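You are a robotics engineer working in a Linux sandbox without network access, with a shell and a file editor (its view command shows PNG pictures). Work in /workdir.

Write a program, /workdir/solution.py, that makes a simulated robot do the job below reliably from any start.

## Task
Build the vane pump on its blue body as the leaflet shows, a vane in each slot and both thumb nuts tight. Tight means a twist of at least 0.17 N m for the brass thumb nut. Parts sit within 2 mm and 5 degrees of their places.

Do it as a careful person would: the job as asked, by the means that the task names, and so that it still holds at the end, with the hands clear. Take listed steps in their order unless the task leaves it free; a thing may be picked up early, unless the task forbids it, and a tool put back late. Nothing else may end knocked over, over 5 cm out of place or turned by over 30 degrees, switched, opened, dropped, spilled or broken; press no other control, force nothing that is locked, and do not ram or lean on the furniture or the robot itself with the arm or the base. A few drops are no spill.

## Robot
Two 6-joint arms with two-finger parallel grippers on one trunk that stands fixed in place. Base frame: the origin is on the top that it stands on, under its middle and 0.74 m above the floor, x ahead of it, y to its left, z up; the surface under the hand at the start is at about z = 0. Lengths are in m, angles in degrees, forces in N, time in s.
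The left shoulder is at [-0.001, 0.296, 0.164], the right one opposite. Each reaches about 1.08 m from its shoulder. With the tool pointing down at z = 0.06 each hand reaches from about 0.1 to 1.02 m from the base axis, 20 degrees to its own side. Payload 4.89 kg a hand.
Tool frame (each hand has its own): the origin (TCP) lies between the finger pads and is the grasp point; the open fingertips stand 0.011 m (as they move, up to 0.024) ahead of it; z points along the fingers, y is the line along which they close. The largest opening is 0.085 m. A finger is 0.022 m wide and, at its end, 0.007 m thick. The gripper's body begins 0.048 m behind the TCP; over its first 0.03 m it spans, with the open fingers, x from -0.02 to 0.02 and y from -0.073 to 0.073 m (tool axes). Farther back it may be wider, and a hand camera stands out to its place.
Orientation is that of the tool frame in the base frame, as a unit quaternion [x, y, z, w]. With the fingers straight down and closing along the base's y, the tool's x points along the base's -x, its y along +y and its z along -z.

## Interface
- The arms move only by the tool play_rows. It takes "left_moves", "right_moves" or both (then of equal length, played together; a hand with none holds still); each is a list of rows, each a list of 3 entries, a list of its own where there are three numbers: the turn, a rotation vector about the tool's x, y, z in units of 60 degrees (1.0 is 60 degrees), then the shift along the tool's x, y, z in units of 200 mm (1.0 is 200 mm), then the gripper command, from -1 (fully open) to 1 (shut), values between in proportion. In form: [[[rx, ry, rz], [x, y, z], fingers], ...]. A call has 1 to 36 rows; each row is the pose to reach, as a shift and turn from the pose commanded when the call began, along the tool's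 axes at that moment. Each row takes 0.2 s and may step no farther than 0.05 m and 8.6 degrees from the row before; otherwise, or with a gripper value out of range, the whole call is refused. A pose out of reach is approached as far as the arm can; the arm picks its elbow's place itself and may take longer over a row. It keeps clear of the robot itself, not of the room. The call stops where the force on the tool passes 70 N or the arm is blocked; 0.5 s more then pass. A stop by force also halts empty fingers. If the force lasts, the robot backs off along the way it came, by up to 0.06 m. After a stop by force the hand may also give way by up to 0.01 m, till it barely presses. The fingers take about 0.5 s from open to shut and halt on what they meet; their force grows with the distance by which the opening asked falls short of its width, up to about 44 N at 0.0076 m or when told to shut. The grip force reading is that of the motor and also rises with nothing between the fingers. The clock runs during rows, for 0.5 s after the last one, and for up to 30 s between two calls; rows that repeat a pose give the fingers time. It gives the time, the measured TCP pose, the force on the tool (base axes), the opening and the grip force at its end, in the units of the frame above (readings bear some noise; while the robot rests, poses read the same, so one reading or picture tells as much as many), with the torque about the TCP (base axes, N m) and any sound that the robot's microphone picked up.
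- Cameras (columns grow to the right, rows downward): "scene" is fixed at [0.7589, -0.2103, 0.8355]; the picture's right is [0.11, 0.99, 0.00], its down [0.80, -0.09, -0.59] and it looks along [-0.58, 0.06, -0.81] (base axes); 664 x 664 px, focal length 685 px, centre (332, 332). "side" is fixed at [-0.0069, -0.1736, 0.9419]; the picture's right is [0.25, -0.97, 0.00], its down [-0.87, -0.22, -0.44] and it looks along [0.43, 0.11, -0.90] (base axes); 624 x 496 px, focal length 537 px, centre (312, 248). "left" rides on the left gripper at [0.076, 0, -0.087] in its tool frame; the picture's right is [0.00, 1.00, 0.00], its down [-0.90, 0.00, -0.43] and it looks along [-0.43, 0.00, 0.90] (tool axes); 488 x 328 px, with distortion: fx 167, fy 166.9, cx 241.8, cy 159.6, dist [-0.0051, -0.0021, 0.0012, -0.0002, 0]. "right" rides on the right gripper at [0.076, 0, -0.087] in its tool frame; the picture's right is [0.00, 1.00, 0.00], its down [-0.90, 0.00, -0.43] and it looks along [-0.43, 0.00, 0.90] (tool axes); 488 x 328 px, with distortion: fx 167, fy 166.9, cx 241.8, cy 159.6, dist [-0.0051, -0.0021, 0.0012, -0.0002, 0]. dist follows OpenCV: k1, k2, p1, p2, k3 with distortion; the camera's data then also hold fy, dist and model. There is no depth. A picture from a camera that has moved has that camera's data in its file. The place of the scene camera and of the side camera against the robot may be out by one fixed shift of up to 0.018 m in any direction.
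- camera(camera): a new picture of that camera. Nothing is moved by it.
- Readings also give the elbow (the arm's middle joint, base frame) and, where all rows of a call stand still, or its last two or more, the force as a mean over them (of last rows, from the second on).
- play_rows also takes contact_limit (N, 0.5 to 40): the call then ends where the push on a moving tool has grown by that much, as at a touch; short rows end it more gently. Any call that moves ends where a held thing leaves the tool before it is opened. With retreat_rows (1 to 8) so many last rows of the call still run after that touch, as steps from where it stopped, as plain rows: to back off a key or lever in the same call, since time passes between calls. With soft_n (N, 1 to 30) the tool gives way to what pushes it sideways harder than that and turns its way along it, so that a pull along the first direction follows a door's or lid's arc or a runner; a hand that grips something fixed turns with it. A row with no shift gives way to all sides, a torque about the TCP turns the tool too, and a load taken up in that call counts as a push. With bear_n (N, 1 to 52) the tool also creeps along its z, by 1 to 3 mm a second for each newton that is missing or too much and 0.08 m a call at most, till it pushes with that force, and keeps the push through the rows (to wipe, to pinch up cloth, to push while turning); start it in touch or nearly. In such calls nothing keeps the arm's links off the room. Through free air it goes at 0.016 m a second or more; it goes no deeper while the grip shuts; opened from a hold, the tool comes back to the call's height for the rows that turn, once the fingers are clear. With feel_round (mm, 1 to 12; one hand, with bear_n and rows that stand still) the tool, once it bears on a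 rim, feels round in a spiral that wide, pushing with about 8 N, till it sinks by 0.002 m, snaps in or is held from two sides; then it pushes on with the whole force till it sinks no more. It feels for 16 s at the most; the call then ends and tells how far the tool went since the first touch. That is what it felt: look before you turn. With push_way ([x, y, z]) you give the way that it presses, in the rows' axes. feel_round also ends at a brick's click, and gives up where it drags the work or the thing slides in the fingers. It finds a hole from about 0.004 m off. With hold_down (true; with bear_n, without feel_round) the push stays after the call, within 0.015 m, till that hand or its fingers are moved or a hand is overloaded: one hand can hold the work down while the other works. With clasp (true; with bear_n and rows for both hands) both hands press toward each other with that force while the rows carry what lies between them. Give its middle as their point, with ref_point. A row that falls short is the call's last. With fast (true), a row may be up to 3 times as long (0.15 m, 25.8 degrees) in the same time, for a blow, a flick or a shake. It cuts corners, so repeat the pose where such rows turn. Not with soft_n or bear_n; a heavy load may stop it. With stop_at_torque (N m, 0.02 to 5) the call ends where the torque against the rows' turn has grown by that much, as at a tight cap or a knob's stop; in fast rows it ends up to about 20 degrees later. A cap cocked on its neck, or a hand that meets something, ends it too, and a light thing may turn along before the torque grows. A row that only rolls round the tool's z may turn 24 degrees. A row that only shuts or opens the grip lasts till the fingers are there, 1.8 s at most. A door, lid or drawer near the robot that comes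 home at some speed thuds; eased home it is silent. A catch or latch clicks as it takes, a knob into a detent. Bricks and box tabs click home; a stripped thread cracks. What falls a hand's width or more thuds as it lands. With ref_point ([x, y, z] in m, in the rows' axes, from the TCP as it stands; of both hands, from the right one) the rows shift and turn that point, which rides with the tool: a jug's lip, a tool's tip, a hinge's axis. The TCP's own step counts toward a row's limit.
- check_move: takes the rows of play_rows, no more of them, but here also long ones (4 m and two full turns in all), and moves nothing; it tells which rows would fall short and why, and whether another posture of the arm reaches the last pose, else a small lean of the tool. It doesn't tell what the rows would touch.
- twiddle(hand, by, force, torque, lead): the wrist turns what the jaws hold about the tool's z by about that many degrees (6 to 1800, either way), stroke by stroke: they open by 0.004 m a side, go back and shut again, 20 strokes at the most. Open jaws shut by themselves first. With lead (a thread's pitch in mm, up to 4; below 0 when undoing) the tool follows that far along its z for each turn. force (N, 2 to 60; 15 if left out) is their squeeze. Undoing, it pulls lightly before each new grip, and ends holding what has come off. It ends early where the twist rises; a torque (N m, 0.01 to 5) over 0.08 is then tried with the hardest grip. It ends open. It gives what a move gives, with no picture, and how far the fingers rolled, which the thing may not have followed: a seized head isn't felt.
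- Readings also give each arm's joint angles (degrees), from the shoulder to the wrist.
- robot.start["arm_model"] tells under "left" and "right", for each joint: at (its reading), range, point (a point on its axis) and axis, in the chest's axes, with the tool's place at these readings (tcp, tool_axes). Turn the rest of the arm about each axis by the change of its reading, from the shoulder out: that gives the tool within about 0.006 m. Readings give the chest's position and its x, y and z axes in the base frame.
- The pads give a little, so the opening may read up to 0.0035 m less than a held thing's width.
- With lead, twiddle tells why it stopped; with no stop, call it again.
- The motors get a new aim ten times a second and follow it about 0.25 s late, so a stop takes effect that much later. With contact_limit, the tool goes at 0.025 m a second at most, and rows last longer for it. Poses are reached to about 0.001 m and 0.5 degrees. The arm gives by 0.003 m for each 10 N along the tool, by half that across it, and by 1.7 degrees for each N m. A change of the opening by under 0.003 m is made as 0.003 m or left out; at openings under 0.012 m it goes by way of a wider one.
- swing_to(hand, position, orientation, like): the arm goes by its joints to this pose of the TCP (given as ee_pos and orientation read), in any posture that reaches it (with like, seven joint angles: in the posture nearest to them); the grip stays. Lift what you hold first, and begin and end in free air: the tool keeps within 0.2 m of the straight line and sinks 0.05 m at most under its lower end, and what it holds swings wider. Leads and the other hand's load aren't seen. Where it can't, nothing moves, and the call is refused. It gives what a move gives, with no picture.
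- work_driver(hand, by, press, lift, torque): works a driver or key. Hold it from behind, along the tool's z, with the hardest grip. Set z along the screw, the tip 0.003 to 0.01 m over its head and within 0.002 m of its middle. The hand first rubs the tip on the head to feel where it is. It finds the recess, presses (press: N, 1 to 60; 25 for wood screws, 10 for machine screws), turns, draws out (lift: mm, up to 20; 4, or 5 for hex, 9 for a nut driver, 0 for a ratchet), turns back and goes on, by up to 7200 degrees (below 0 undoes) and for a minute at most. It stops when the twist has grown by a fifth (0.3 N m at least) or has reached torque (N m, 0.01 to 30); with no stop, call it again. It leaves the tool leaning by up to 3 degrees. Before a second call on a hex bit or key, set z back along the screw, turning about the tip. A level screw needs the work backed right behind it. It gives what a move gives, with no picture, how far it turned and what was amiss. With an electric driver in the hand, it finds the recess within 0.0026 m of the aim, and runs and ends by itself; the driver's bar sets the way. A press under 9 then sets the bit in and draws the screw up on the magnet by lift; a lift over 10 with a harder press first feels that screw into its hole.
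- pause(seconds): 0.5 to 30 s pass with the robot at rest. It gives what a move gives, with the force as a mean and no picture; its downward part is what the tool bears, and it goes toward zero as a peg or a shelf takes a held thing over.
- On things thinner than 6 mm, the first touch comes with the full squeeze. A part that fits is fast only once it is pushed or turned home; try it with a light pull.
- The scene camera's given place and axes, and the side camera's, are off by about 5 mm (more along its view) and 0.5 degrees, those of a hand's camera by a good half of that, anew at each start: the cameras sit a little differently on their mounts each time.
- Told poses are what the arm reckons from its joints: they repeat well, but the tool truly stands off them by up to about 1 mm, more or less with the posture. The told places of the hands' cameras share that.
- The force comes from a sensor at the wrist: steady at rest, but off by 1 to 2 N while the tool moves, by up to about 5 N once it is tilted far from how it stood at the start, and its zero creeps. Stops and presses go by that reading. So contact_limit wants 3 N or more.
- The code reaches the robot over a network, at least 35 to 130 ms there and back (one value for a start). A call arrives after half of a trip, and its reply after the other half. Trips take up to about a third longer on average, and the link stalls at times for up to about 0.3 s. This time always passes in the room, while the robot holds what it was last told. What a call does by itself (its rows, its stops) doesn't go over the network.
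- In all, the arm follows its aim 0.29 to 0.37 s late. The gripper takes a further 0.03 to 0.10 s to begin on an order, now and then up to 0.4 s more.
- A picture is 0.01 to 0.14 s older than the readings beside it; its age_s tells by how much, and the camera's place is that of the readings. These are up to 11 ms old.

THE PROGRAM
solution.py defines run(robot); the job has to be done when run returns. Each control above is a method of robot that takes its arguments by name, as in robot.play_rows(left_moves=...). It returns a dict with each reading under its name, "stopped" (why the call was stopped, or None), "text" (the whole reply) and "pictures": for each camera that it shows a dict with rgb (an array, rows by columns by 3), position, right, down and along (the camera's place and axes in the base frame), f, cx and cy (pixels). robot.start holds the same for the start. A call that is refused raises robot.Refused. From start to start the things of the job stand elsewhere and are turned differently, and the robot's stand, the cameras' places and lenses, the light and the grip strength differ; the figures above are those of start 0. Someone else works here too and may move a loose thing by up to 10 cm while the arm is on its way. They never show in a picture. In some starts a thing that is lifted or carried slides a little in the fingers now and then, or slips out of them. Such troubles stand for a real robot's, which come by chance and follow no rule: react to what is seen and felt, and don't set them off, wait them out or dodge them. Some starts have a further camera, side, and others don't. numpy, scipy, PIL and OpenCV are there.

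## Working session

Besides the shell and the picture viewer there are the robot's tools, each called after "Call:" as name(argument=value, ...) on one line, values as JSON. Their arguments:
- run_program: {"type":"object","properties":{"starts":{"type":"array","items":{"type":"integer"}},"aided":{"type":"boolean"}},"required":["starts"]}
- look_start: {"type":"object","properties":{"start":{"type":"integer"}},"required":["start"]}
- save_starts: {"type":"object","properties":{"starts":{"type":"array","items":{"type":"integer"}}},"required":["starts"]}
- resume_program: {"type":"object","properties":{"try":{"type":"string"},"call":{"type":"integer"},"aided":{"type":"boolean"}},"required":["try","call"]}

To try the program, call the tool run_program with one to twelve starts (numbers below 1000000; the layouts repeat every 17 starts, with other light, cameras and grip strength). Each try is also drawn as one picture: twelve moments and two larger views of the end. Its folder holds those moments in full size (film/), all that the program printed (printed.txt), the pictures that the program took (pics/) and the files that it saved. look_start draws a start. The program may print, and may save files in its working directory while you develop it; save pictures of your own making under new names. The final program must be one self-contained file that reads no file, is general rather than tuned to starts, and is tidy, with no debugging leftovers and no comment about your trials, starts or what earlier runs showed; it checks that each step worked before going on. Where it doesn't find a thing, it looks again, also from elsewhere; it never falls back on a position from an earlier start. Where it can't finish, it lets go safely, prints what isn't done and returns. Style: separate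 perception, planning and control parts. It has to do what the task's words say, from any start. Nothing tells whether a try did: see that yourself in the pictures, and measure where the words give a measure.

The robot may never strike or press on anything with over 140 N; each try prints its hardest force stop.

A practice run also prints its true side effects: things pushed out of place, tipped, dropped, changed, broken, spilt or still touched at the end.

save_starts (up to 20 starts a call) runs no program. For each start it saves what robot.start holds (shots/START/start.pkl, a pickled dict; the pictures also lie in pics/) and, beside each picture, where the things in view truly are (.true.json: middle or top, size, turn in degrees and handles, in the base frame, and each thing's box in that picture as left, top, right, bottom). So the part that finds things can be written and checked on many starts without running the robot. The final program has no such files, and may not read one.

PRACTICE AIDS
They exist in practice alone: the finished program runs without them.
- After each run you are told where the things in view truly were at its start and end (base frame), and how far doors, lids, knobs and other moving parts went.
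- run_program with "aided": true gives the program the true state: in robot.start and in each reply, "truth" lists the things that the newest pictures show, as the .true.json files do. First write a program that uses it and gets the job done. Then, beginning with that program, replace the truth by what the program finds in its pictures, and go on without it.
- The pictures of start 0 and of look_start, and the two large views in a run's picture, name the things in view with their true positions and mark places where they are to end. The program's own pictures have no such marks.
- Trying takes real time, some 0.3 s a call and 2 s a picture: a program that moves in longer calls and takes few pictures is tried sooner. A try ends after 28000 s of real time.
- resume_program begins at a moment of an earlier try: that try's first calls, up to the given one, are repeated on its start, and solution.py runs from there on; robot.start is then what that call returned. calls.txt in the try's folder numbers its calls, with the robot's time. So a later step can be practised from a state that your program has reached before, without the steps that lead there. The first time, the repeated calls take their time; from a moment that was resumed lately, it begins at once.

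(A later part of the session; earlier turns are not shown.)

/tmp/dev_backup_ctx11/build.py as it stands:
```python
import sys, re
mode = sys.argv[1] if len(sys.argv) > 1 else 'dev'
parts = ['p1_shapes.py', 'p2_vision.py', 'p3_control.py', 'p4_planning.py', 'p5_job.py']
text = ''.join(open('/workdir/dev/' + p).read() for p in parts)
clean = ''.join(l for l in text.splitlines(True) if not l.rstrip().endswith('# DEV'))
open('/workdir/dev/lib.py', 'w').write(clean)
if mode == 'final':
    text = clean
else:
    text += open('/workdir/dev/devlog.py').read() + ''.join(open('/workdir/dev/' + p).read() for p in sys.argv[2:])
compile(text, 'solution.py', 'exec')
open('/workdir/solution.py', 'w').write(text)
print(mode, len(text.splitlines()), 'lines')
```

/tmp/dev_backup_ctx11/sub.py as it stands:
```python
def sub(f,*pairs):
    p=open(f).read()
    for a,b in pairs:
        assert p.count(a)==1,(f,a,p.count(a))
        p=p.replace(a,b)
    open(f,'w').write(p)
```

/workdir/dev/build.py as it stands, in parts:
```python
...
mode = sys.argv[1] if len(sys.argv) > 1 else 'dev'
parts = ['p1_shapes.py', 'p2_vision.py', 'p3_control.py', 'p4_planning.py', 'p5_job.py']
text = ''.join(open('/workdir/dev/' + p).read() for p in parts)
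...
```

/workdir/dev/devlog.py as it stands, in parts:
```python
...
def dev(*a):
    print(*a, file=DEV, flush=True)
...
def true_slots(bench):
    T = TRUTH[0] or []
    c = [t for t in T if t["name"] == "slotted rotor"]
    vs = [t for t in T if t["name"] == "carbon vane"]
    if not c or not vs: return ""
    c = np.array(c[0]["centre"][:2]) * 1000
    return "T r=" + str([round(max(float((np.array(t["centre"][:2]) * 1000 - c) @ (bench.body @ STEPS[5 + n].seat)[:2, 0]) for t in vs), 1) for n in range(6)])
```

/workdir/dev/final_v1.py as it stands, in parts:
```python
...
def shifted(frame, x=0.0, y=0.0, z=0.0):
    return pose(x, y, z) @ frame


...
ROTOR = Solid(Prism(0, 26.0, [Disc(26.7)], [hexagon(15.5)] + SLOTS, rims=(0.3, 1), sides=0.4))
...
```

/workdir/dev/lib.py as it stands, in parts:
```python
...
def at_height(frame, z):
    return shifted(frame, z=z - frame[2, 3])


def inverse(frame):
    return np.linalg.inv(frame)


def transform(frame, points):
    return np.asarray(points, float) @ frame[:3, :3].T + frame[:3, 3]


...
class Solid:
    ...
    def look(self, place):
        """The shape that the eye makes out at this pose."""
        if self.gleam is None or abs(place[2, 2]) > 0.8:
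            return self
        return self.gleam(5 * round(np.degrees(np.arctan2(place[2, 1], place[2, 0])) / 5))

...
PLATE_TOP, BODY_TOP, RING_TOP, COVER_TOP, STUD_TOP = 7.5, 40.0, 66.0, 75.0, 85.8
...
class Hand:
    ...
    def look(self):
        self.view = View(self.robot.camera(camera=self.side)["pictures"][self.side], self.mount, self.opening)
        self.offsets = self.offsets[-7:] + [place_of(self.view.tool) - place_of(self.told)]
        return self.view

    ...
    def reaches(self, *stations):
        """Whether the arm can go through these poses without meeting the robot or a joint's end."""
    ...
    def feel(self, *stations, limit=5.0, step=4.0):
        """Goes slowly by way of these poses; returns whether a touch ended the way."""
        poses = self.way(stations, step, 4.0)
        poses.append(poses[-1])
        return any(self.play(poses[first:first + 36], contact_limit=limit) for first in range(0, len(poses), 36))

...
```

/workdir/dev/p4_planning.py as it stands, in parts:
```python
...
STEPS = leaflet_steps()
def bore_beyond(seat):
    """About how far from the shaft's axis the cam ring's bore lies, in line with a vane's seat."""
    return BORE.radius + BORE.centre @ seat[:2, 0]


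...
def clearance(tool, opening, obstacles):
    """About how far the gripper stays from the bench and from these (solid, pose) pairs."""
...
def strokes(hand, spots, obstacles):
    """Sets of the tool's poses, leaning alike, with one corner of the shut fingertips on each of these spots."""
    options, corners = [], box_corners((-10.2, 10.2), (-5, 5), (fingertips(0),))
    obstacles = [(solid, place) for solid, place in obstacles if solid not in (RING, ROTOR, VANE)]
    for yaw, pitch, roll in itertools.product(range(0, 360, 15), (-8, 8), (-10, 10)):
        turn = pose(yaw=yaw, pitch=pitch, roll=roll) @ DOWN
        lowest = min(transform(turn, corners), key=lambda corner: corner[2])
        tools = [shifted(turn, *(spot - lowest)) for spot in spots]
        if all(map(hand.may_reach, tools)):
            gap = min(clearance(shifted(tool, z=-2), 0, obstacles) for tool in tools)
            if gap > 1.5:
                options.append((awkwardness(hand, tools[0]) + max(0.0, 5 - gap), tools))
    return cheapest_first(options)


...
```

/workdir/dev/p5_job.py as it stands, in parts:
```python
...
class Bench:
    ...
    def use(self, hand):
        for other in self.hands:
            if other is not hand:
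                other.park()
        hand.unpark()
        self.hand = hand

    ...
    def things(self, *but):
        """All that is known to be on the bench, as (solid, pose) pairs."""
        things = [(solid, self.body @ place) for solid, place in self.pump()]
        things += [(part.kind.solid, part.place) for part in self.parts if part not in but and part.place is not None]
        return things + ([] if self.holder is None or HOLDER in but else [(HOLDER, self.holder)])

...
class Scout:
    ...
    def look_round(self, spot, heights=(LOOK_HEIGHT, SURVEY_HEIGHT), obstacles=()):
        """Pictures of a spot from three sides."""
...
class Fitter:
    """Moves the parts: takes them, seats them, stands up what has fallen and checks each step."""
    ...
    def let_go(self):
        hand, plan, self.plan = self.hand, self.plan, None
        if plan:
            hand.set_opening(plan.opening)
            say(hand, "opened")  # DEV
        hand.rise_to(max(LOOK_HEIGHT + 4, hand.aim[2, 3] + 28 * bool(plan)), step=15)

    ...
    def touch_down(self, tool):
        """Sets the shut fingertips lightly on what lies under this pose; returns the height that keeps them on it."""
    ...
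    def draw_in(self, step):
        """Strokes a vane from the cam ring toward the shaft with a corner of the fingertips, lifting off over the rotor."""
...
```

```bash
cd /workdir/dev && sed -n 420,800p p5_job.py
```

```text
            self.let_go()
            part.place, part.slot = SHAFT.flipped(part.place), None
            return False
        return True

    def pinch(self, part, plan, tool):
        """Shuts on a fallen part. The fingertips could ride over a low one, so they are first set down beside it
        and then shut no farther than the hold needs."""
        hand = self.hand
        hand.set_opening(plan.width + 4)
        if clearance(shifted(tool, z=-2), plan.width, self.bench.things(part)) < 0:
            hand.push(shifted(tool, z=-3.5), 2.5)
            say(hand, f"down {place_of(hand.tool) - place_of(tool)}")  # DEV
            plan.grasp = inverse(part.place) @ hand.tool
        hand.set_opening(max(plan.width - 6.5, 0))

    def lift(self, part, plan):
        hand = self.hand
        way_out = part.place[:3, 2] if 3 < tilt_of(part.place) < 35 else ORIGIN[:3, 2]
        part.trail.clear()
        part.lose()
        if hand.feel(shifted(hand.aim, *(16 * way_out)), limit=14):
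            raise Trouble(f"the {part.kind.name} is stuck")
        hand.rise_to(plan.carrying_height)

    def recheck_grasp(self, plan, spread):
        """Looks at how a part sits in the fingers. Of a thin one they leave too little in sight."""
        kind = plan.kind
        if not self.holds():
            raise Trouble(f"the {kind.name} has slipped out")
        if not kind.thin:
            view = self.hand.look()
            grip = pose(z=kind.grip_height, yaw=tool_yaw(plan.grasp))
            spread = spread[:5] + (spread[5] * bool(kind.symmetry),)
            fit = fit_pose([(kind.solid, inverse(grip))], plan.held @ grip, [view], spread, self.bench.things(self.part))
            dev("  in hand", view.index, show(inverse(plan.held @ grip) @ fit.pose), round(fit.score, 2), round(fit.seen), true_note(kind, plan.held))  # DEV
            if fit.score > 0.35:
                plan.grasp = grip @ inverse(fit.pose) @ view.tool
        else:  # DEV
            self.hand.look()  # DEV
            dev("  in hand", self.hand.view.index, true_note(kind, plan.held))  # DEV

    def let_go(self):
        hand, plan, self.plan = self.hand, self.plan, None
        if plan:
            hand.set_opening(plan.opening)
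            say(hand, "opened")  # DEV
        hand.rise_to(max(LOOK_HEIGHT + 4, hand.aim[2, 3] + 28 * bool(plan)), step=15)

    def set_down(self, goal, margin=14.0):
        """Lowers the held part by feel, from this margin above its goal, and lets go."""
        hand, plan = self.hand, self.plan
        tool = goal @ plan.grasp
        if apart(tool, hand.aim) > 10 or abs(lean_of(tool) - lean_of(hand.aim)) > 5:
            hand.travel(shifted(tool, z=margin + 30), plan.carrying_height + margin - 14)
        hand.feel(at_height(tool, min(hand.aim[2, 3], tool[2, 3] + 4)), limit=4) or hand.push(shifted(tool, z=-4), 3)
        say(hand, f"set down {show(inverse(goal) @ plan.held)}")  # DEV
        if not self.holds():
            raise Trouble(f"the {plan.kind.name} has slipped out")
        self.part.place = plan.kind.righted(goal)
        self.let_go()

    def straighten(self, part, slot):
        """Pushes a rod that leans in its hole upright; returns whether a hand had room for that."""
        bench, kind = self.bench, part.kind
        upright = bench.holder @ slot
        under_top = shifted(upright, *(transform(part.place, [0, 0, kind.solid.height - 6])[:2] - spot_of(upright)))
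        things = bench.things(part)
        plan = self.first_possible(under_top, lambda hand: straightenings(hand, kind, under_top, upright, things))
        if plan is None:
            return False
        hand, tool = plan.hand, under_top @ plan.grasp
        self.misses.append((hand, tool))
        hand.set_opening(plan.opening)
        hand.travel(at_height(tool, LOOK_HEIGHT + 4), TRAVEL_HEIGHT)
        if hand.feel(tool, limit=5) or hand.feel(upright @ plan.grasp, limit=6, step=2):
            raise Trouble(f"the fingers met something beside the {kind.name}")
        for opening in np.linspace(plan.opening, kind.width + 1.5, 6)[1:]:
            hand.set_opening(opening)
        hand.set_opening(plan.opening)
        self.let_go()
        part.place = upright
        part.lose()
        self.scout.take_stock(spot_of(upright))
        return True

    def touch_down(self, tool):
        """Sets the shut fingertips lightly on what lies under this pose; returns the height that keeps them on it."""
        hand = self.hand
        hand.set_opening(0)
        hand.travel(at_height(tool, LOOK_HEIGHT + 4), TRAVEL_HEIGHT)
        if hand.feel(shifted(tool, z=6), limit=5):
            raise Trouble("the fingertips met something on their way down")
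        hand.push(shifted(tool, z=-5), 2.5)
        say(hand, f"on top {place_of(hand.tool) - place_of(tool)}")  # DEV
        pressing = shifted(hand.aim, z=-1.2)
        hand.play([pressing] * 3)
        return pressing[2, 3]

    def drag(self, part):
        """Draws a part a little way out of a corner in which it can't be gripped."""
        kind, things = part.kind, self.bench.things(part)
        plan = self.first_possible(part.place, lambda hand: drags(hand, kind, part.place, things))
        if plan is None:
            raise Trouble(f"the {kind.name} is out of reach")
        self.misses.append((plan.hand, part.place @ plan.grasp))
        height = self.touch_down(part.place @ plan.grasp)
        plan.hand.feel(at_height(plan.goal @ plan.grasp, height), limit=8, step=2)
        self.let_go()
        part.lose()
        self.scout.take_stock(transform(plan.goal, kind.solid.middle)[:2])

    def relocate(self, part, clear_way=True):
        """Brings a part to a free spot, upright if one grasp allows that. What is in its way is moved first."""
        bench, kind = self.bench, part.kind
        things = bench.things(part)
        spots = free_spots(bench.bodies, bench.body, kind.solid, part.place, things)
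        spots = [spot for spot in spots if apart(spot, transform(part.place, kind.solid.middle)) > 40][:8]
        for obstacles in (things, bench.things(*bench.parts))[:1 + clear_way]:
            grips = {hand: pinches(hand, kind, part.place, obstacles) for hand in bench.bodies}
            dev("  pinches", {hand.side: len(g) for hand, g in grips.items()}, "spots", len(spots))  # DEV
            for tilt in (0, 90, 180)[:1 + round(tilt_of(part.place) / 90)]:
                plan = self.first_possible(part.place, lambda hand: relocations(
                    hand, kind, part.place, grips[hand], tilt, spots, things))
                if plan is None:
                    continue
                for other in bench.parts:
                    if other is not part and other.place is not None and clearance(
                            part.place @ plan.grasp, plan.opening, [(other.kind.solid, other.place)]) <= 0.4:
                        return self.relocate(other, clear_way=False)
                if self.grip(part, plan):
                    self.lift(part, plan)
                    self.set_down(plan.goal)
                    self.scout.take_stock(transform(plan.goal, kind.solid.middle)[:2])
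                return None
        return self.drag(part)

    def free_hand(self):
        """Sets down what the hand still holds, where it was taken or on a free spot, and lifts the hand clear."""
        bench, hand, part, plan = self.bench, self.hand, self.part, self.plan
        if plan and part.place is None:
            hand.settle()
            part.trail = list(np.linspace(spot_of(plan.held), part.trail[-1], 9))
            if self.holds() and apart(plan.held, part.last_place) > 10:
                hand.rise_to(plan.carrying_height + 20)
                things = bench.things()
                spots = free_spots(bench.bodies, bench.body, plan.kind.solid, hand.aim, things)[:8]
                hold = pose(yaw=tool_yaw(plan.grasp))
                plans = (other for tilt in (0, 90, 180)
                         for other in settings_down(hand, plan.kind, hold, plan.width, plan.grasp, tilt, spots, things))
                goal = next((other.goal for other in plans if hand.reaches(other.goal @ plan.grasp)), part.last_place)
                self.set_down(goal, 34)
            elif self.holds():
                self.set_down(part.last_place)
        self.let_go()

    # ---- seating

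    def plan_fitting(self, step, part):
        bench = self.bench
        for leans in ((0,), (-8, 8, -16, 16))[:1 + (part.kind is not NUTS)] if part.standing else ():
            plan = self.first_possible(part.place, lambda hand: fittings(
                hand, part.kind, part.place, bench.bodies[hand] @ step.seat, bench.things(part), leans))
            if plan:
                return plan
        return None

    def insert(self, step, plan):
        """Brings the held part over its seat and lowers it till the pump guides it."""
        hand, kind, bottom = self.hand, step.kind, plan.goal[2, 3]

        def tool(height, turn=0.0):
            return hand.unturned(at_height(plan.goal @ pose(yaw=turn), height) @ plan.grasp, place_of(inverse(plan.grasp)))

        def guided():
            return plan.held[2, 3] <= step.guided

        above = tool(CLEAR_HEIGHT - 5)
        hand.move(at_height(above, hand.aim[2, 3]), above)
        for turn in (0, 15, -15, 30, 8, -8, 22, -22) if kind is ROTORS else (0, 0):
            if hand.feel(tool(step.entry + 7, turn), limit=6):
                raise Trouble(f"the {kind.name} met something above its seat")
            self.recheck_grasp(plan, (3, 0.3, 3, 0.5, 4, 3))
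            touched = hand.feel(tool(step.entry + 2, turn), limit=6)
            dev("  before entry", touched, show(inverse(plan.goal) @ plan.held))  # DEV
            if kind is DOWELS:
                hand.push(tool(step.entry - 4), 5)
            elif not touched:
                hand.feel(tool(step.entry + 1, turn), tool(bottom + (plan.drop or -2), turn), limit=6, step=3)
            say(hand, f"inserted foot {show(inverse(plan.goal) @ plan.held)}")  # DEV
            if not guided():
                hand.bear(10, soft_n=1)
                say(hand, f"borne foot {show(inverse(plan.goal) @ plan.held)}")  # DEV
            if not guided():
                hand.bear(12, feel_round=3)
                say(hand, f"felt round foot {show(inverse(plan.goal) @ plan.held)}")  # DEV
            if guided() and self.holds():
                if kind is DOWELS:
                    hand.push(tool(bottom + 3), 28)
                if turn:
                    hand.feel(tool(bottom + plan.drop), limit=10)
                return
            hand.rise(step.entry + 7 - plan.held[2, 3], step=6)
        raise Trouble(f"the {kind.name} doesn't go in")

    def tighten(self):
        """Runs a nut down, then tries it with the hardest grip and reads the twist."""
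        hand = self.hand
        for _ in range(7):
            if hand.screw(1800, THREAD_PITCH, NUT_TORQUE):
                say(hand, "screwed")  # DEV
                hand.settle()
                rest, twist = hand.moment[2], 0.0
                hand.set_opening(0)
                for _ in range(10):
                    hand.play([hand.aim @ pose(yaw=1.5)] * 5)
                    twist = max(twist, hand.moment[2] - rest)
                    say(hand, f"tried {hand.moment[2] - rest:.2f}")  # DEV
                    if twist > NUT_TRIED:
                        break
                if twist > NUT_TIGHT:
                    return
        raise Trouble("the thumb nut doesn't get tight")

    def press_home(self, step, part):
        """Sets the shut fingertips on a part and presses; it is home if they come down to the height of its top."""
        bench = self.bench
        for hand in bench.ready_hands():
            bench.use(hand)
            tool = plan_touch(hand, transform(bench.body @ step.seat, step.spot), bench.things())
            if tool is None:
                continue
            hand.set_opening(0)
            hand.travel(at_height(tool, LOOK_HEIGHT + 4), LOOK_HEIGHT + 4)
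            tool = hand.unturned(tool, np.array([0, 0, fingertips(0)]))
            hand.feel(shifted(tool, z=15 if step.kind is DOWELS else 4), limit=5)
            for force in (50, 60) if step.kind is DOWELS else (8, 20):
                proud = hand.push(shifted(tool, z=-4), force) - 4
                say(hand, f"pressed, proud {proud:.2f}")  # DEV
                if proud < HOME_WITHIN:
                    break
            hand.rise_to(LOOK_HEIGHT + 4)
            if not -2.8 < proud < HOME_WITHIN:
                part.place = shifted(part.place, z=proud)
                raise Trouble(f"the top of the {step.name} is felt {proud:+.1f} mm from its height")
            return
        raise Trouble(f"the {step.name} can't be reached to press it home")

    def inspect(self, step, part):
        """Makes sure by eye that a part is in its seat."""
        self.hand.set_opening(FULL_OPENING)
        spread = tuple(min(s, limit) for s, limit in zip(step.kind.spread, (0.5, 0.5, 0, 0, 0, 3)))
        fit = fit_pose([(step.kind.solid, ORIGIN)], part.place, [self.hand.look()], spread, self.bench.things(part), NARROW)
        dev("  inspected", self.hand.view.index, show(inverse(part.place) @ fit.pose), round(fit.score, 2), round(fit.seen), true_note(step.kind, part.place))  # DEV
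        if not step.kind.thin and fit.score < 0.35:
            raise Trouble(f"the {step.name} isn't seen in its seat")

    def draw_in(self, step):
        """Strokes a vane from the cam ring toward the shaft with a corner of the fingertips, lifting off over the rotor."""
        bench = self.bench
        radii = bore_beyond(step.seat) - 1.5, ROTOR.radius - 1.2, ROTOR.radius - 4.7
        line = [[*radius * step.seat[:2, 0], RING_TOP] for radius in radii]
        for hand in bench.ready_hands():
            bench.use(hand)
            for first, rim, last in strokes(hand, transform(bench.body, line), bench.things())[:40]:
                if not self.has_failed(hand, first) and hand.reaches(at_height(first, TRAVEL_HEIGHT), first, last):
                    self.misses.append((hand, first))
                    height = self.touch_down(first)
                    stopped = hand.feel(at_height(rim, height), at_height(last, height + 3.5), limit=20, step=1.2)
                    say(hand, f"stroked {show(first @ DOWN)} {(place_of(hand.tool) - place_of(last)).round(1)}")  # DEV
                    if stopped:
                        raise Trouble("the stroke toward the shaft was held up")
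                    return
        raise Trouble("it can't be reached to draw it in")

    def bed_vanes(self):
        """A vane may slide outward as it drops into its slot. Those that are seen to stand out are drawn back."""
        steps = self.scout.vanes_out(SHADOW_BARS[0])
        for bar in SHADOW_BARS[1:]:
            for step in steps:
                try:
                    self.draw_in(step)
                except Trouble as trouble:
                    print(f"{step.name}: {trouble}.")
                    say(self.hand, f"TROUBLE {trouble}")  # DEV
                self.let_go()
            steps = steps and self.scout.vanes_out(bar)
        for step in steps:
            print(f"{step.name}: it still seems to stand out of its slot.")

    def advance(self, step, part):
        """Does the next thing that a part needs; returns whether it is then fitted."""
        bench, kind = self.bench, part.kind
        self.part = part
        if part.place is None:
            self.scout.search(part)
        hole = None if part.standing else bench.hole_of(part)
        if hole is not None and self.straighten(part, hole):
            return False
        plan = self.plan_fitting(step, part)
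        if plan is None:
            self.relocate(part)
            return False
        if not self.grip(part, plan):
            return False
        if not (kind is NUTS and apart(part.place, plan.goal) < 3):
            plan.grasp = centred(kind, inverse(part.place) @ self.hand.tool)
            self.recheck_grasp(plan, (1, 0.3, 0, 0, 0, 2))
            self.lift(part, plan)
            self.insert(step, plan)
        part.place = plan.goal
        seated = inverse(bench.body) @ plan.goal
        if kind is NUTS:
            self.tighten()
        self.let_go()
        self.press_home(step, part)
        self.inspect(step, part)
        bench.parts.remove(part)
        bench.fitted[step] = seated
        return True

    def recover(self):
        """After a mishap: frees the hand and looks at how things lie round the part."""
        part = self.part
        part.mishaps += 1
        if part.place is not None:
            part.failed_at.append(transform(part.place, part.kind.solid.middle))
        self.free_hand()
        part.lose()
        self.scout.take_stock(part.trail[0] if part.trail else spot_of(self.hand.tool))

    def fit(self, step):
        upset = False
        for _ in range(ATTEMPTS):
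            dev("==", step.name, "recover" * upset)  # DEV
            try:
                if upset:
                    self.recover()
                    upset = False
                if self.advance(step, self.bench.next_part(step.kind)):
                    return
            except Trouble as trouble:
                print(f"{step.name}: {trouble}.")
                say(self.hand, f"TROUBLE {trouble}")  # DEV
                upset = True
        raise Hopeless(f"the {step.name} couldn't be fitted")

    def withdraw(self):
        """Leaves the hand empty and well above the work."""
        for _ in range(3):
            try:
                self.free_hand()
                return self.hand.rise_to(260)
            except Trouble as trouble:
                print(f"Withdrawing: {trouble}.")


def run(robot):
    robot = _Spy(robot)  # DEV
    bench = Bench(robot)
    scout = Scout(bench)
    fitter = Fitter(bench, scout)
    try:
        scout.survey()
        for step in STEPS:
            if step.kind is COVERS:
                fitter.bed_vanes()
            fitter.fit(step)
        print("The pump is built and both thumb nuts are tight.")
    except (Hopeless, Trouble) as reason:
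        print(f"Stopped: {reason}. Not done: {', '.join(step.name for step in STEPS if step not in bench.fitted)}.")
    except Exception:  # DEV
        print(traceback.format_exc())  # DEV
    finally:
        save_log()  # DEV
        fitter.withdraw()
```

```bash
cd /workdir/dev && sed -n 1,130p p2_vision.py; echo ......; tail -20 p2_vision.py
```

```text
# ====================================================================================== PERCEPTION

def twisted(frame, step):
    """The frame shifted and turned along its own axes by a step of three shifts (mm) and three turns (rad)."""
    change = np.eye(4)
    change[:3, :3] = Rotation.from_rotvec(step[3:]).as_matrix()
    change[:3, 3] = step[:3]
    return frame @ change


class Mount:
    """Where a hand's camera sits on the tool: as told, and as calibration has corrected it."""

    TOLD = pose(76.35, 0, -86.6) @ pose(pitch=-25.5) @ pose(yaw=90)
    SPREAD = np.r_[[3.0] * 3, np.radians([0.35] * 3)]

    def __init__(self):
        self.reset()

    def reset(self):
        self.error = np.zeros(6)
        self.calibrated = False


class View:
    """One picture with its camera."""

    def __init__(self, picture, mount=None, opening=None):
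        self.told = np.eye(4)
        u, _, vt = np.linalg.svd(np.c_[picture["right"], picture["down"], picture["along"]])
        self.told[:3, :3] = u @ vt
        self.told[:3, 3] = np.array(picture["position"]) * 1000
        self.focal = np.array([picture["f"], picture.get("fy", picture["f"])])
        self.centre = np.array([picture["cx"], picture["cy"]])
        self.distortion = np.array(picture.get("dist", np.zeros(5)), float)
        self.mount, self.opening = mount or Mount(), opening
        self.tool = self.told @ inverse(Mount.TOLD)
        self.rgb = picture["rgb"]
        self.image = cv2.GaussianBlur(self.rgb.astype(np.float32), (0, 0), 0.6)
        slopes = np.linalg.norm(self.image[:, 1:] - self.image[:, :-1], axis=-1)
        self.grain = max(1.5, float(np.median(slopes)))
        self._free = {}

    @property
    def camera(self):
        return twisted(self.told, self.mount.error)

    @property
    def eye(self):
        return place_of(self.camera)

    def pixels(self, local):
        x, y = (local[..., k] / np.maximum(local[..., 2], 1.0) for k in (0, 1))
        k1, k2, p1, p2, k3 = self.distortion
        r2 = np.minimum(x * x + y * y, 5.0)
        radial = 1 + r2 * (k1 + r2 * (k2 + r2 * k3))
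        return self.centre + self.focal * np.stack([x * radial + 2 * p1 * x * y + p2 * (r2 + 2 * x * x),
                                                    y * radial + p1 * (r2 + 2 * y * y) + 2 * p2 * x * y], -1)

    def project(self, points):
        return self.pixels(transform(inverse(self.camera), points))

    @property
    def middle(self):
        """The spot on the bench in the middle of what the camera sees past the fingers."""
        ray = self.camera[:3, :3] @ [0, -0.3, 1]
        return (self.eye - ray * self.eye[2] / min(ray[2], -0.5))[:2]

    def free(self):
        """The mask of the pixels that show the room and not the picture's border or the hand itself."""
        known = self.mount.calibrated
        if known not in self._free:
            covered = np.zeros(self.rgb.shape[:2], np.uint8)
            if self.opening is not None:
                for hull in gripper_hulls(self.opening):
                    corners = self.project(transform(self.tool, hull)).astype(np.float32)
                    cv2.fillConvexPoly(covered, np.round(cv2.convexHull(corners)).astype(np.int32), 1)
            covered[[0, -1]] = covered[:, [0, -1]] = 1
            self._free[known] = cv2.dilate(covered, np.ones((3, 3), np.uint8), iterations=2 if known else 7) == 0
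        return self._free[known]

    def without(self, things):
        """The same view, blind to the edges of these (solid, pose) pairs."""
        free, rows = self.free().astype(np.uint8), visible_edges(things, ORIGIN, self, faint=True)
        for one, other in zip(*(np.round(self.project(rows[:, :3] + side * rows[:, 3:6])).astype(int).tolist()
                                for side in (-1.8, 1.8))):
            cv2.line(free, one, other, 0, 2)
        view = copy.copy(self)
        view._free = {self.mount.calibrated: free > 0}
        return view

    def shows(self, uv):
        height, width = self.rgb.shape[:2]
        column, row = (np.clip(np.round(uv[..., k]), 0, size - 1).astype(int) for k, size in enumerate((width, height)))
        return self.free()[row, column]

    def colours(self, uv, interpolation=cv2.INTER_LINEAR):
        uv = np.asarray(uv, np.float32)
        return cv2.remap(self.image, uv[..., 0], uv[..., 1], interpolation, borderMode=cv2.BORDER_REPLICATE)

    def tones(self, uv):
        """Rows of warmth and lightness for these spots, against those of the wood that fills most of the picture."""
        spots, whole = (np.c_[(rgb[:, 0] - rgb[:, 2]) / (rgb.sum(1) + 15), rgb.sum(1)]
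                        for rgb in (self.colours(uv[None])[0], self.image[self.free()][::20]))
        warmth, lightness = np.percentile(whole, 65, axis=0)
        return (spots - [warmth, 0]) / [1, lightness]

    def nearest_edges(self, uv, normals, reach):
        """Along each normal, the offset and the strength of the clearest edge within reach (pixels)."""
        offsets = np.arange(-reach - 1, reach + 1.01, 0.25)
        line = uv[:, None] + offsets[:, None] * normals[:, None]
        beside = 0.7 * left_of(normals)[:, None]
        one, other = (self.colours(line + side * beside, cv2.INTER_CUBIC) for side in (1, -1))
        profile, offsets = (one + other) / 2, offsets[2:-2]
        slope = np.linalg.norm(profile[:, 4:] - profile[:, :-4], axis=-1)
        askew = np.linalg.norm(one - other, axis=-1)[:, 2:-2] / 1.4
        peaks = (slope[:, 1:-1] >= slope[:, :-2]) & (slope[:, 1:-1] >= slope[:, 2:]) & (slope > 1.5 * askew)[:, 1:-1]
        merit = np.sqrt(slope[:, 1:-1]) * peaks * np.exp(-0.5 * (offsets[1:-1] / reach) ** 2)
        rows, best = np.arange(len(uv)), merit.argmax(1) + 1
        before, at, after = (slope[rows, best + k] for k in (-1, 0, 1))
        fine = np.clip(0.5 * (before - after) / np.minimum(before - 2 * at + after, -1e-6), -1, 1)
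        return offsets[best] + 0.25 * fine, at * peaks[rows, best - 1]


@dataclass
class Fit:
    """A pose with the share of the model's edges that the pictures bear out, and how many were in sight."""
    pose: np.ndarray
......
    if solid is NUT:
        fits = judged([place for fit in distinct(fits, 25)[:3] for place in nut_poses(attitudes, fit.pose, views)], FLAT)
    guessed = [fit.pose for fit in judged(guesses)[:3]]
    fits += judged([fit.pose for fit in fits[:6]] + guessed, TUMBLED, TUMBLED, penalty=0.05) + judged(guessed, NEARLY)
    return best_first(fit for fit in fits if abs(gap_below(solid, fit.pose, others)) < 2)


def slot_shadow(slot, views, shaft):
    """How much dark gap shows between a vane and the inner end of its slot, as the width of a black one.

    slot is the rotor's pose, turned to have the slot along its x. Where no view shows that end, the gap is endless.
    """
    radii, widths = np.arange(12.5, 22, 0.25), []
    points = transform(slot, [(radius, across, ROTOR.height) for radius in radii for across in (-1.2, 0, 1.2)])
    for view in views:
        uv, back = view.project(points), inverse(shaft)
        if view.shows(uv).all() and not SHAFT.hides(transform(back, points), transform(back, view.eye), 1.0).any():
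            light = view.colours(uv.reshape(len(radii), -1, 2)).sum((1, 2))
            widths.append(np.clip(0.92 - light / np.median(light[radii > 19.5]), 0, 1)[radii < 19.5].sum() * 0.25)
    return float(np.median(widths)) if widths else np.inf
```

```bash
cd /workdir/dev && for f in vm2.py vm4.py vm5.py st1.py probe.py devlog.py v.sh e10a.py; do echo "#### $f"; cat $f; done
```

```text
#### vm2.py
import glob, sys, pickle, numpy as np, cv2
from data import load
from lib import *
def cases(run, zs=(60, 165)):
    for k, e in enumerate(load(run)):
        T = e.get('truth') or []
        get = lambda n: [t for t in T if t['name'] == n]
        if not get('slotted rotor') or abs(get('slotted rotor')[0]['centre'][2] - .053) > .002 or not e['calibrated']: continue
        if any(t['centre'][2] > .03 for t in get('pump cover')): continue
        m = Mount(); m.error = e['mount']; m.calibrated = True
        v = View(e['pic'], m, e['opening'])
        c = np.array(get('slotted rotor')[0]['centre'][:2]) * 1000
        if not zs[0] < v.tool[2, 3] < zs[1] or apart(v.eye, c) > 90 or 1 < e['opening'] < 60: continue
        yaw = -90 + wrapped(get('slotted rotor')[0]['yaw'] + 90, 60)
        fit = fit_pose([(ROTOR, ORIGIN)], pose(*c, BODY_TOP, yaw), [v], (3, 3, 0, 0, 0, 2), [(SHAFT, pose(*c, 8, -90))], WIDE)
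        if fit.score < 0.3: continue
        vs = [np.array(t['centre'][:2]) * 1000 - c for t in get('carbon vane') if abs(t['centre'][2] - .053) < .0015]
        for n in range(4):
            u = polar(1, yaw + 60 * n)
            r = max([w @ u for w in vs], default=0)
            if r > 17: yield k, v, fit, n, r
def strip(v, frame, n):
    rs, ys = np.arange(8, 38, .25), np.arange(-9, 9.1, .25)
    grid = np.stack([*np.meshgrid(rs, ys), np.full((len(ys), len(rs)), 26.0)], -1)
    pts = transform(frame @ pose(yaw=60 * n), grid)
    uv = v.project(pts)
    flat = pts.reshape(-1, 3)
    ok = v.shows(uv) & ~SHAFT.hides(transform(inverse(at_height(frame, 8)), flat), transform(inverse(at_height(frame, 8)), v.eye), 1.0).reshape(uv.shape[:2])
    return v.colours(uv, cv2.INTER_CUBIC), ok, rs, ys
if __name__ == '__main__':
    out = []
    for run in sys.argv[2:]:
        for k, v, fit, n, r in cases(run):
            im, ok, rs, ys = strip(v, fit.pose, n)
            if ok[abs(ys) < 3][:, rs > 21].all():
                out.append(dict(run=run, k=k, n=n, r=r, im=im, eye=transform(inverse(fit.pose @ pose(yaw=60 * n)), v.eye), grain=v.grain, score=fit.score))
    pickle.dump(out, open(sys.argv[1], 'wb')); print(len(out), sum(o['r'] > 21.7 for o in out))
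#### vm4.py
import pickle, numpy as np
o = pickle.load(open('/tmp/vg.pkl','rb'))
R = np.array([x['r'] for x in o])
def area(x): return np.clip(x['shade'][x['radii'] < 20], 0, 1).sum() * .25
def dip(x): return x['shade'][x['radii'] < 20].max()
def rel(x):
    l, r = x['light'], x['radii']
    v = np.median(l[(r > 19.5) & (r < 22)])
    return np.clip(1 - l[r < 19.5] / v - 0.08, 0, 1).sum() * .25
for name, f in (('area', area), ('dip', dip), ('rel', rel)):
    F = np.array([f(x) for x in o]); print(name)
    for a, b in ((17, 19.6), (19.6, 20.4), (20.4, 21.4), (21.4, 22.4), (22.4, 23.4), (23.4, 30)):
        s = (R >= a) & (R < b)
        if s.any(): print('  ', a, b, s.sum(), np.percentile(F[s], [0, 10, 50, 90, 100]).round(2))
#### vm5.py
import sys, numpy as np, cv2
from lib import *
from vm2 import cases, strip
cs = list(cases(sys.argv[1], (100, 130)))
ks = sorted({c[0] for c in cs})[int(sys.argv[2]):][:9]
rows = []
for n in range(4):
    tiles = []
    for k in ks:
        _, v, fit, _, r = next(c for c in cs if c[0] == k and c[3] == n)
        im = strip(v, fit.pose, n)[0]
        im = cv2.resize((255 * (np.clip(im, 0, 255) / 255) ** .7).astype(np.uint8)[..., ::-1].copy(), (135, 82))
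        e = transform(inverse(fit.pose @ pose(yaw=60 * n)), v.eye)
        cv2.putText(im, f"{r:.0f} e{e[0]:.0f},{e[1]:.0f}", (2, 10), 0, .38, (0, 255, 255), 1); tiles.append(im)
    rows.append(np.hstack(tiles))
cv2.imwrite('/tmp/strips.png', np.vstack(rows))
#### st1.py
from lib import *
obs = {'body': (BODY, ORIGIN), 'shaft': (SHAFT, pose(z=8)), 'd1': (DOWEL, STEPS[0].seat), 'd2': (DOWEL, STEPS[1].seat)}
corners = box_corners((-10.2, 10.2), (-5, 5), (fingertips(0),))
for a, b in ((8, 10), (14, 8), (20, 8), (8, 16), (14, 14)):
    print((a, b), end=' ')
    for n in range(4):
        seat = STEPS[5 + n].seat
        line = [np.array([*r * seat[:2, 0], RING_TOP]) for r in (bore_beyond(seat) - 1.5, 24.5)]
        res = []
        for yaw, pitch, roll in itertools.product(range(0, 360, 15), (-a, a), (-b, b)):
            turn = pose(yaw=yaw, pitch=pitch, roll=roll) @ DOWN
            lowest = min(transform(turn, corners), key=lambda c: c[2])
            g = {k: min(clearance(shifted(turn, *(s - lowest - [0, 0, 1])), 0, [o]) for s in line) for k, o in obs.items()}
            res.append((round(min(g.values()), 1), (yaw - 60 * n) % 360, pitch, roll, min(g, key=g.get)))
        res.sort(reverse=True)
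        print(sum(r[0] > 1.5 for r in res), res[0], end=' | ')
    print()
#### probe.py
import numpy as np
def run(robot):
    for cam in ("right", "left", "scene", "side"):
        try:
            T = robot.camera(camera=cam).get("truth") or []
        except robot.Refused:
            continue
        c = [t for t in T if t["name"] == "hex drive shaft"]
        if c:
            out = []
            for t in T:
                if t["name"] == "carbon vane":
                    d = 1000 * np.subtract(t["centre"], c[0]["centre"])[:2]
                    out.append((round(float(np.degrees(np.arctan2(d[1], d[0])))), round(float(np.hypot(*d)), 1)))
            print(cam, sorted(out))
            return report(robot, c[0])
def report(robot, shaft):
    from scipy.spatial.transform import Rotation
    s = robot.start
    R = Rotation.from_quat(s["right_orientation"]).as_matrix()
    p = 1000 * (np.array(s["right_ee_pos"]) - [*shaft["centre"][:2], 0])
    cs = sorted((p + R @ [x, y, 24.2] for x in (-10.2, 10.2) for y in (-5, 5)), key=lambda c: c[2])
    print([(round(float(np.degrees(np.arctan2(c[1], c[0])))), round(float(np.hypot(*c[:2])), 1), round(float(c[2]), 1)) for c in cs], s["right_wrist_force"], s.get("stopped"))
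#### devlog.py


# ---- development only
import pickle, time as _time, traceback
LOG = []
TRUTH = [None]
_note = Hand.note
def _logged_note(self, reply):
    self.last_text = reply.get("text", "")
    return _note(self, reply)
Hand.note = _logged_note
def log_picture(side, r, opening, mount):
    pic = dict(r["pictures"][side])
    pic["rgb"] = cv2.imencode(".png", pic["rgb"])[1]
    LOG.append(dict(side=side, pic=pic, opening=opening, mount=None if mount is None else mount.error.copy(),
                    calibrated=mount is not None and mount.calibrated, truth=r.get("truth"), notes=[], time=r.get("time_s")))
    TRUTH[0] = r.get("truth")
class _Spy:
    def __init__(self, robot):
        self._robot, self.hands = robot, {}
    def __getattr__(self, name):
        return getattr(self._robot, name)
    def camera(self, camera):
        r = self._robot.camera(camera=camera)
        hand = self.hands.get(camera)
        log_picture(camera, r, hand.opening if hand else None, hand.mount if hand else None)
        return r
_init = Hand.__init__
def _logged_init(self, robot, side):
    robot.hands[side] = self
    _init(self, robot, side)
Hand.__init__ = _logged_init
_vinit = View.__init__
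def _logged_vinit(self, *a, **k):
    _vinit(self, *a, **k)
    self.index = len(LOG) - 1
View.__init__ = _logged_vinit
DEV = open("dev.txt", "w")
def dev(*a):
    print(*a, file=DEV, flush=True)
def say(hand, what):
    r = hand.reply
    extra = [l for l in r.get("text", "").split("\n") if not l.startswith(("left_", "right_", "chest", "time", "left joints", "right joints"))]
    dev(f"{r['time_s']:7.1f} {hand.side[0]} {what}: p={place_of(hand.tool).round(2)} yaw={tool_yaw(hand.tool):.2f} F={hand.force} M={hand.moment} w={hand.opening:.1f} g={r[hand.side + '_finger_force']}", [e[:200] for e in extra] or "")
def show(frame):
    return f"{place_of(frame).round(2)} {Rotation.from_matrix(frame[:3,:3]).as_euler('ZYX', degrees=True).round(2)}"
def save_log():
    pickle.dump(LOG, open("log.pkl", "wb"))
np.set_printoptions(suppress=True, linewidth=200)
NAMES = {"dowel": "pump dowel", "shaft": "hex drive shaft", "cam ring": "black cam ring", "rotor": "slotted rotor", "vane": "carbon vane", "cover": "pump cover", "thumb nut": "brass thumb nut"}
def true_note(kind, place):
    things = [t for t in TRUTH[0] or [] if t["name"] == NAMES[kind.name]]
    if not things: return "T-"
    mid = transform(place, [0, 2.75 if kind.name in ("cam ring", "cover") else 0, kind.solid.height / 2])
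    t = min(things, key=lambda t: length(np.array(t["centre"]) * 1000 - mid))
    return f"T d={(np.array(t['centre']) * 1000 - mid).round(1)} yaw={wrapped(t['yaw'] - yaw_of(place), kind.symmetry or 1):.0f} tilt={t['tilt']}"
def true_all(kind):
    return "T " + str([(np.round(np.array(t["centre"]) * 1000).astype(int).tolist(), t["tilt"]) for t in TRUTH[0] or [] if t["name"] == NAMES[kind.name] and (t["tilt"] > 2 or kind is not VANES)])
def true_vanes():
    T = TRUTH[0] or []
    c = [t for t in T if t["name"] == "hex drive shaft"]
    if not c: return ""
    c = c[0]
    return f"shaft {c['yaw'] % 60} r=" + str([(round(1000 * length(np.subtract(t["centre"], c["centre"])[:2]), 1), round(t["centre"][2] * 1000)) for t in T if t["name"] == "carbon vane"])


def true_slots(bench):
    T = TRUTH[0] or []
    c = [t for t in T if t["name"] == "slotted rotor"]
    vs = [t for t in T if t["name"] == "carbon vane"]
    if not c or not vs: return ""
    c = np.array(c[0]["centre"][:2]) * 1000
    return "T r=" + str([round(max(float((np.array(t["centre"][:2]) * 1000 - c) @ (bench.body @ STEPS[5 + n].seat)[:2, 0]) for t in vs), 1) for n in range(6)])
#### v.sh
#!/bin/bash
# usage: v.sh run [from-pattern] [to-pattern]
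cat /workdir/runs/$1/dev.txt | grep -v "^\[{" | grep -v "  push " | sed 's/: p=.* F=/ F=/; s/array//g; s/np.float64//g; s/ M=\[[^]]*\]//; s/  */ /g; s/\[ /[/g; s/ \]/]/g' | cut -c1-${W:-170} | if [ -n "$2" ]; then sed -n "/$2/,/${3:-zzzz}/p"; else cat; fi
#### e10a.py


def run(robot):
    if "arm_model" not in robot.start:
        robot.start["arm_model"] = {"left": {"point": [[0.06, 0.42, 0]]}, "right": {"point": [[0.06, -0.42, 0]]}}
    robot = _Spy(robot)
    bench = Bench(robot)
    scout = Scout(bench)
    fitter = Fitter(bench, scout)
    try:
        for hand in bench.hands:
            if abs(hand.heading(hand.aim)) > 120 or hand.aim[0, 3] < -100: hand.parked = True
        gone = STEPS[:DONE + 1]
        lost = None
        for step in gone:
            lost = next(p for p in bench.parts if p.kind is step.kind)
            bench.parts.remove(lost)
        _pump = Bench.pump
        views = scout.survey() if DONE < 3 else None
        if DONE >= 3:
            for hand in bench.hands: hand.park()
            for hand in bench.hands:
                bench.use(hand)
                for step in STEPS[:DONE]: bench.fitted[step] = step.seat
                views = []
                for tool in calibration_poses(hand, BODY_AT[:2, 3]):
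                    hand.move(tool) if views else hand.travel(tool, TRAVEL_HEIGHT)
                    views.append(hand.look())
                if len(views) < 4: continue
                pieces = [p for p in bench.pump() if p[0] in (BODY, RING)]
                fit = fit_pose(pieces, BODY_AT, views, reaches=(5, 4, 3) + WIDE, calibrate=True)
                hand.mount.calibrated = True
                fit = fit_pose(pieces, fit.pose, views, reaches=NARROW, calibrate=True)
                dev("cal", show(fit.pose), fit.score)
                bench.bodies[hand] = fit.pose
        for step in STEPS[:DONE]: bench.fitted[step] = step.seat
        lost.slot = None
        lost.trail = [np.array(TRAIL)]
        bench.parts.append(lost)
        if DONE == 11: fitter.bed_vanes()
        else: fitter.fit(STEPS[DONE])
        print("fitted")
    except (Hopeless, Trouble) as reason:
        print("Stopped", reason)
    except Exception:
        print(traceback.format_exc())
    finally:
        save_log()
        fitter.withdraw()
DONE, TRAIL, BODY_AT = 11, (420., 5.), pose(240, -45, 0, -90)
```

```bash
cd /workdir/dev && cat sub.py && cat > /tmp/ed1.py <<'EOF'
from sub import sub
sub('p4_planning.py', "(-8, 8), (-10, 10)):", "(-8, 8), (-16, 16, -10, 10)):")
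sub('p4_planning.py', "clearance(shifted(tool, z=-2), 0, obstacles) for tool in tools)", "clearance(shifted(tool, z=-1), 0, obstacles) for tool in tools)")
sub('p5_job.py', "ROTOR.radius - 1.2, ROTOR.radius - 4.7", "ROTOR.radius - 0.7, ROTOR.radius - 2.2")
EOF
PYTHONPATH=. python /tmp/ed1.py; diff <(sed -n '/def draw_in/,/def advance/p' final_v1.py) /dev/null | cut -c3-; sed -n '/^def plan_stroke/,/^# ----/p' final_v1.py
```

```text
def sub(f,*pairs):
    p=open(f).read()
    for a,b in pairs:
        assert p.count(a)==1,(f,a,p.count(a))
        p=p.replace(a,b)
    open(f,'w').write(p)
24d0
    def draw_in(self, step):
        """Strokes a vane from the cam ring toward the shaft with a corner of the fingertips."""
        bench = self.bench
        line = [[*radius * step.seat[:2, 0], RING_TOP] for radius in (bore_beyond(step.seat) - 1.5, ROTOR.radius - 4.7)]
        for hand in bench.ready_hands():
            bench.use(hand)
            tools = plan_stroke(hand, transform(bench.body, line), bench.things())
            if tools:
                self.stroke(*tools)
                if apart(hand.tool, tools[1]) > 7.5:
                    raise Trouble("the stroke toward the shaft was stopped early")
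                return
        raise Trouble(f"the {step.name} can't be reached to draw it in")

    def bed_vanes(self):
        """A vane may slide outward as it drops into its slot, so those with room for that are twice drawn back."""
        for step in 2 * [step for step in STEPS if step.kind is VANES and bore_beyond(step.seat) > ROTOR.radius + 3]:
            try:
                self.draw_in(step)
            except Trouble as trouble:
                print(f"{step.name}: {trouble}.")
            self.let_go()

    def advance(self, step, part):
def plan_stroke(hand, spots, obstacles):
    """The tool's poses, leaning alike, with one corner of the shut fingertips on each of these spots, or None."""
    options, corners = [], box_corners((-10.2, 10.2), (-5, 5), (fingertips(0),))
    for yaw, pitch, roll in itertools.product(range(0, 360, 15), (-8, 8), (-10, 10)):
        turn = pose(yaw=yaw, pitch=pitch, roll=roll) @ DOWN
        lowest = min(transform(turn, corners), key=lambda corner: corner[2])
        tools = [shifted(turn, *(spot - lowest)) for spot in spots]
        if all(map(hand.may_reach, tools)):
            gap = min(clearance(shifted(tool, z=5), 0, obstacles) for tool in tools)
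            if gap > 1.5:
                options.append((awkwardness(hand, tools[0]) + max(0.0, 4 - gap), tools))
    return next((tools for tools in cheapest_first(options)[:40]
                 if hand.reaches(at_height(tools[0], TRAVEL_HEIGHT), *tools)), None)


# ---- from wherever a part lies to a free spotTraceback (most recent call last):
  File "/tmp/ed1.py", line 2, in <module>
    sub('p4_planning.py', "(-8, 8), (-10, 10)):", "(-8, 8), (-16, 16, -10, 10)):")
    ~~~^^^^^^^^^^^^^^^^^^^^^^^^^^^^^^^^^^^^^^^^^^^^^^^^^^^^^^^^^^^^^^^^^^^^^^^^^^^
  File "/workdir/dev/sub.py", line 3, in sub
    for a,b in pairs:
        ^^^
ValueError: too many values to unpack (expected 2)
```

```bash
cd /workdir/dev && cat > /tmp/ed1.py <<'EOF'
from sub import sub
sub('p4_planning.py', ("(-8, 8), (-10, 10)):", "(-8, 8), (-16, 16, -10, 10)):"),
    ("clearance(shifted(tool, z=-2), 0, obstacles) for tool in tools)", "clearance(shifted(tool, z=-1), 0, obstacles) for tool in tools)"))
sub('p5_job.py', ("ROTOR.radius - 1.2, ROTOR.radius - 4.7", "ROTOR.radius - 0.7, ROTOR.radius - 2.2"))
EOF
PYTHONPATH=. python /tmp/ed1.py
cat > e13.py <<'EOF'


def _radii(self, what):
    self.hand.look()
    dev("R", what, true_slots(self.bench))
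def _bed(self):
    bench = self.bench
    spot = transform(bench.body, [0, 14, 0])[:2]
    for rep, hand in enumerate(bench.hands[::-1] * 2):
        if hand not in bench.bodies: continue
        bench.use(hand)
        dev("ROUND", rep, hand.side)
        if rep:
            for n in range(4):
                outward, bore = STEPS[5 + n].seat[:2, 0], bore_beyond(STEPS[5 + n].seat)
                options = strokes(hand, [transform(bench.body, [*r * outward, RING_TOP]) for r in (24.5, 24.5 + bore - 26 - (rep + n) % 3)], bench.things())
                tools = next((t for t in options[:20] if hand.reaches(at_height(t[0], 150), *t)), None)
                if tools:
                    h = self.touch_down(tools[0]); hand.feel(at_height(tools[1], h), limit=8, step=2); self.let_go()
        views = self.scout.look_round(spot, (55, 70, 85, 100), bench.things())
        dev("VIEWS", [(v.index, transform(inverse(bench.body), v.eye).round().tolist()) for v in views])
        _radii(self, "before")
        for again in range(2):
            for n in range(4):
                self.misses.clear()
                try:
                    self.draw_in(STEPS[5 + n])
                except Trouble as t:
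                    dev("TROUBLE", n, t)
                self.let_go()
            views = self.scout.look_round(spot, (55, 70, 85, 100), bench.things()) if again == 0 else []
            _radii(self, "after")
Fitter.bed_vanes = _bed
EOF
python build.py dev e10a.py e13.py
```

```text
dev 2397 lines
```

Call:
resume_program(try="055_start129", call=488, aided=true)

```text
start 129: the program ran to its end; ended at 2077 s after 777 calls; force stops 1, the hardest at 70 N; side effects: none; picture: runs/057_start129/film.png
truly, at the start (base frame, m): pump dowel middle [0.214, -0.191, 0.029], turned -154.0 degrees; pump dowel middle [0.256, -0.278, 0.029], turned -154.0 degrees; hex drive shaft middle [0.235, -0.234, 0.053], turned -64.0 degrees; slotted rotor middle [0.377, -0.002, 0.013], turned -155.0 degrees; carbon vane middle [0.137, -0.228, 0.018], turned -64.0 degrees; carbon vane middle [0.158, -0.272, 0.018], turned -64.0 degrees; carbon vane middle [0.178, -0.315, 0.018], turned -64.0 degrees; carbon vane middle [0.171, -0.212, 0.018], turned -64.0 degrees; carbon vane middle [0.192, -0.255, 0.018], turned -64.0 degrees; carbon vane middle [0.213, -0.298, 0.018], turned -64.0 degrees; black cam ring middle [0.18, 0.117, 0.013], turned 64.0 degrees; pump cover middle [0.355, 0.245, 0.013], turned 94.0 degrees; brass thumb nut middle [0.388, -0.151, 0.011], turned -51.0 degrees; brass thumb nut middle [0.329, -0.116, 0.011], turned 126.0 degrees; change gear leaflet middle [0.539, -0.685, 0.133], turned -90.0 degrees; bright steel gear middle [0.3, -0.44, 0.006], turned -91.0 degrees
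truly, at the end (base frame, m): pump dowel middle [0.282, -0.029, 0.05], turned 150.0 degrees; pump dowel middle [0.203, -0.071, 0.05], turned -60.0 degrees; hex drive shaft middle [0.24, -0.046, 0.056], turned -30.0 degrees; slotted rotor middle [0.24, -0.046, 0.053], turned -90.0 degrees; carbon vane middle [0.24, -0.026, 0.053], turned -90.0 degrees; carbon vane middle [0.222, -0.035, 0.053], turned -30.0 degrees; carbon vane middle [0.222, -0.055, 0.053], turned 30.0 degrees; carbon vane middle [0.239, -0.065, 0.053], turned -90.0 degrees; carbon vane middle [0.256, -0.055, 0.053], turned -30.0 degrees; carbon vane middle [0.256, -0.036, 0.053], turned 30.0 degrees; black cam ring middle [0.243, -0.045, 0.053], turned -90.0 degrees; pump cover middle [0.355, 0.245, 0.013], turned 94.0 degrees; brass thumb nut middle [0.388, -0.151, 0.011], turned -51.0 degrees; brass thumb nut middle [0.329, -0.116, 0.011], turned 126.0 degrees; vane holder middle [0.199, -0.252, 0.007], turned -64.0 degrees; vane pump leaflet middle [0.563, 0.074, 0.133], turned -88.0 degrees
fitted
```

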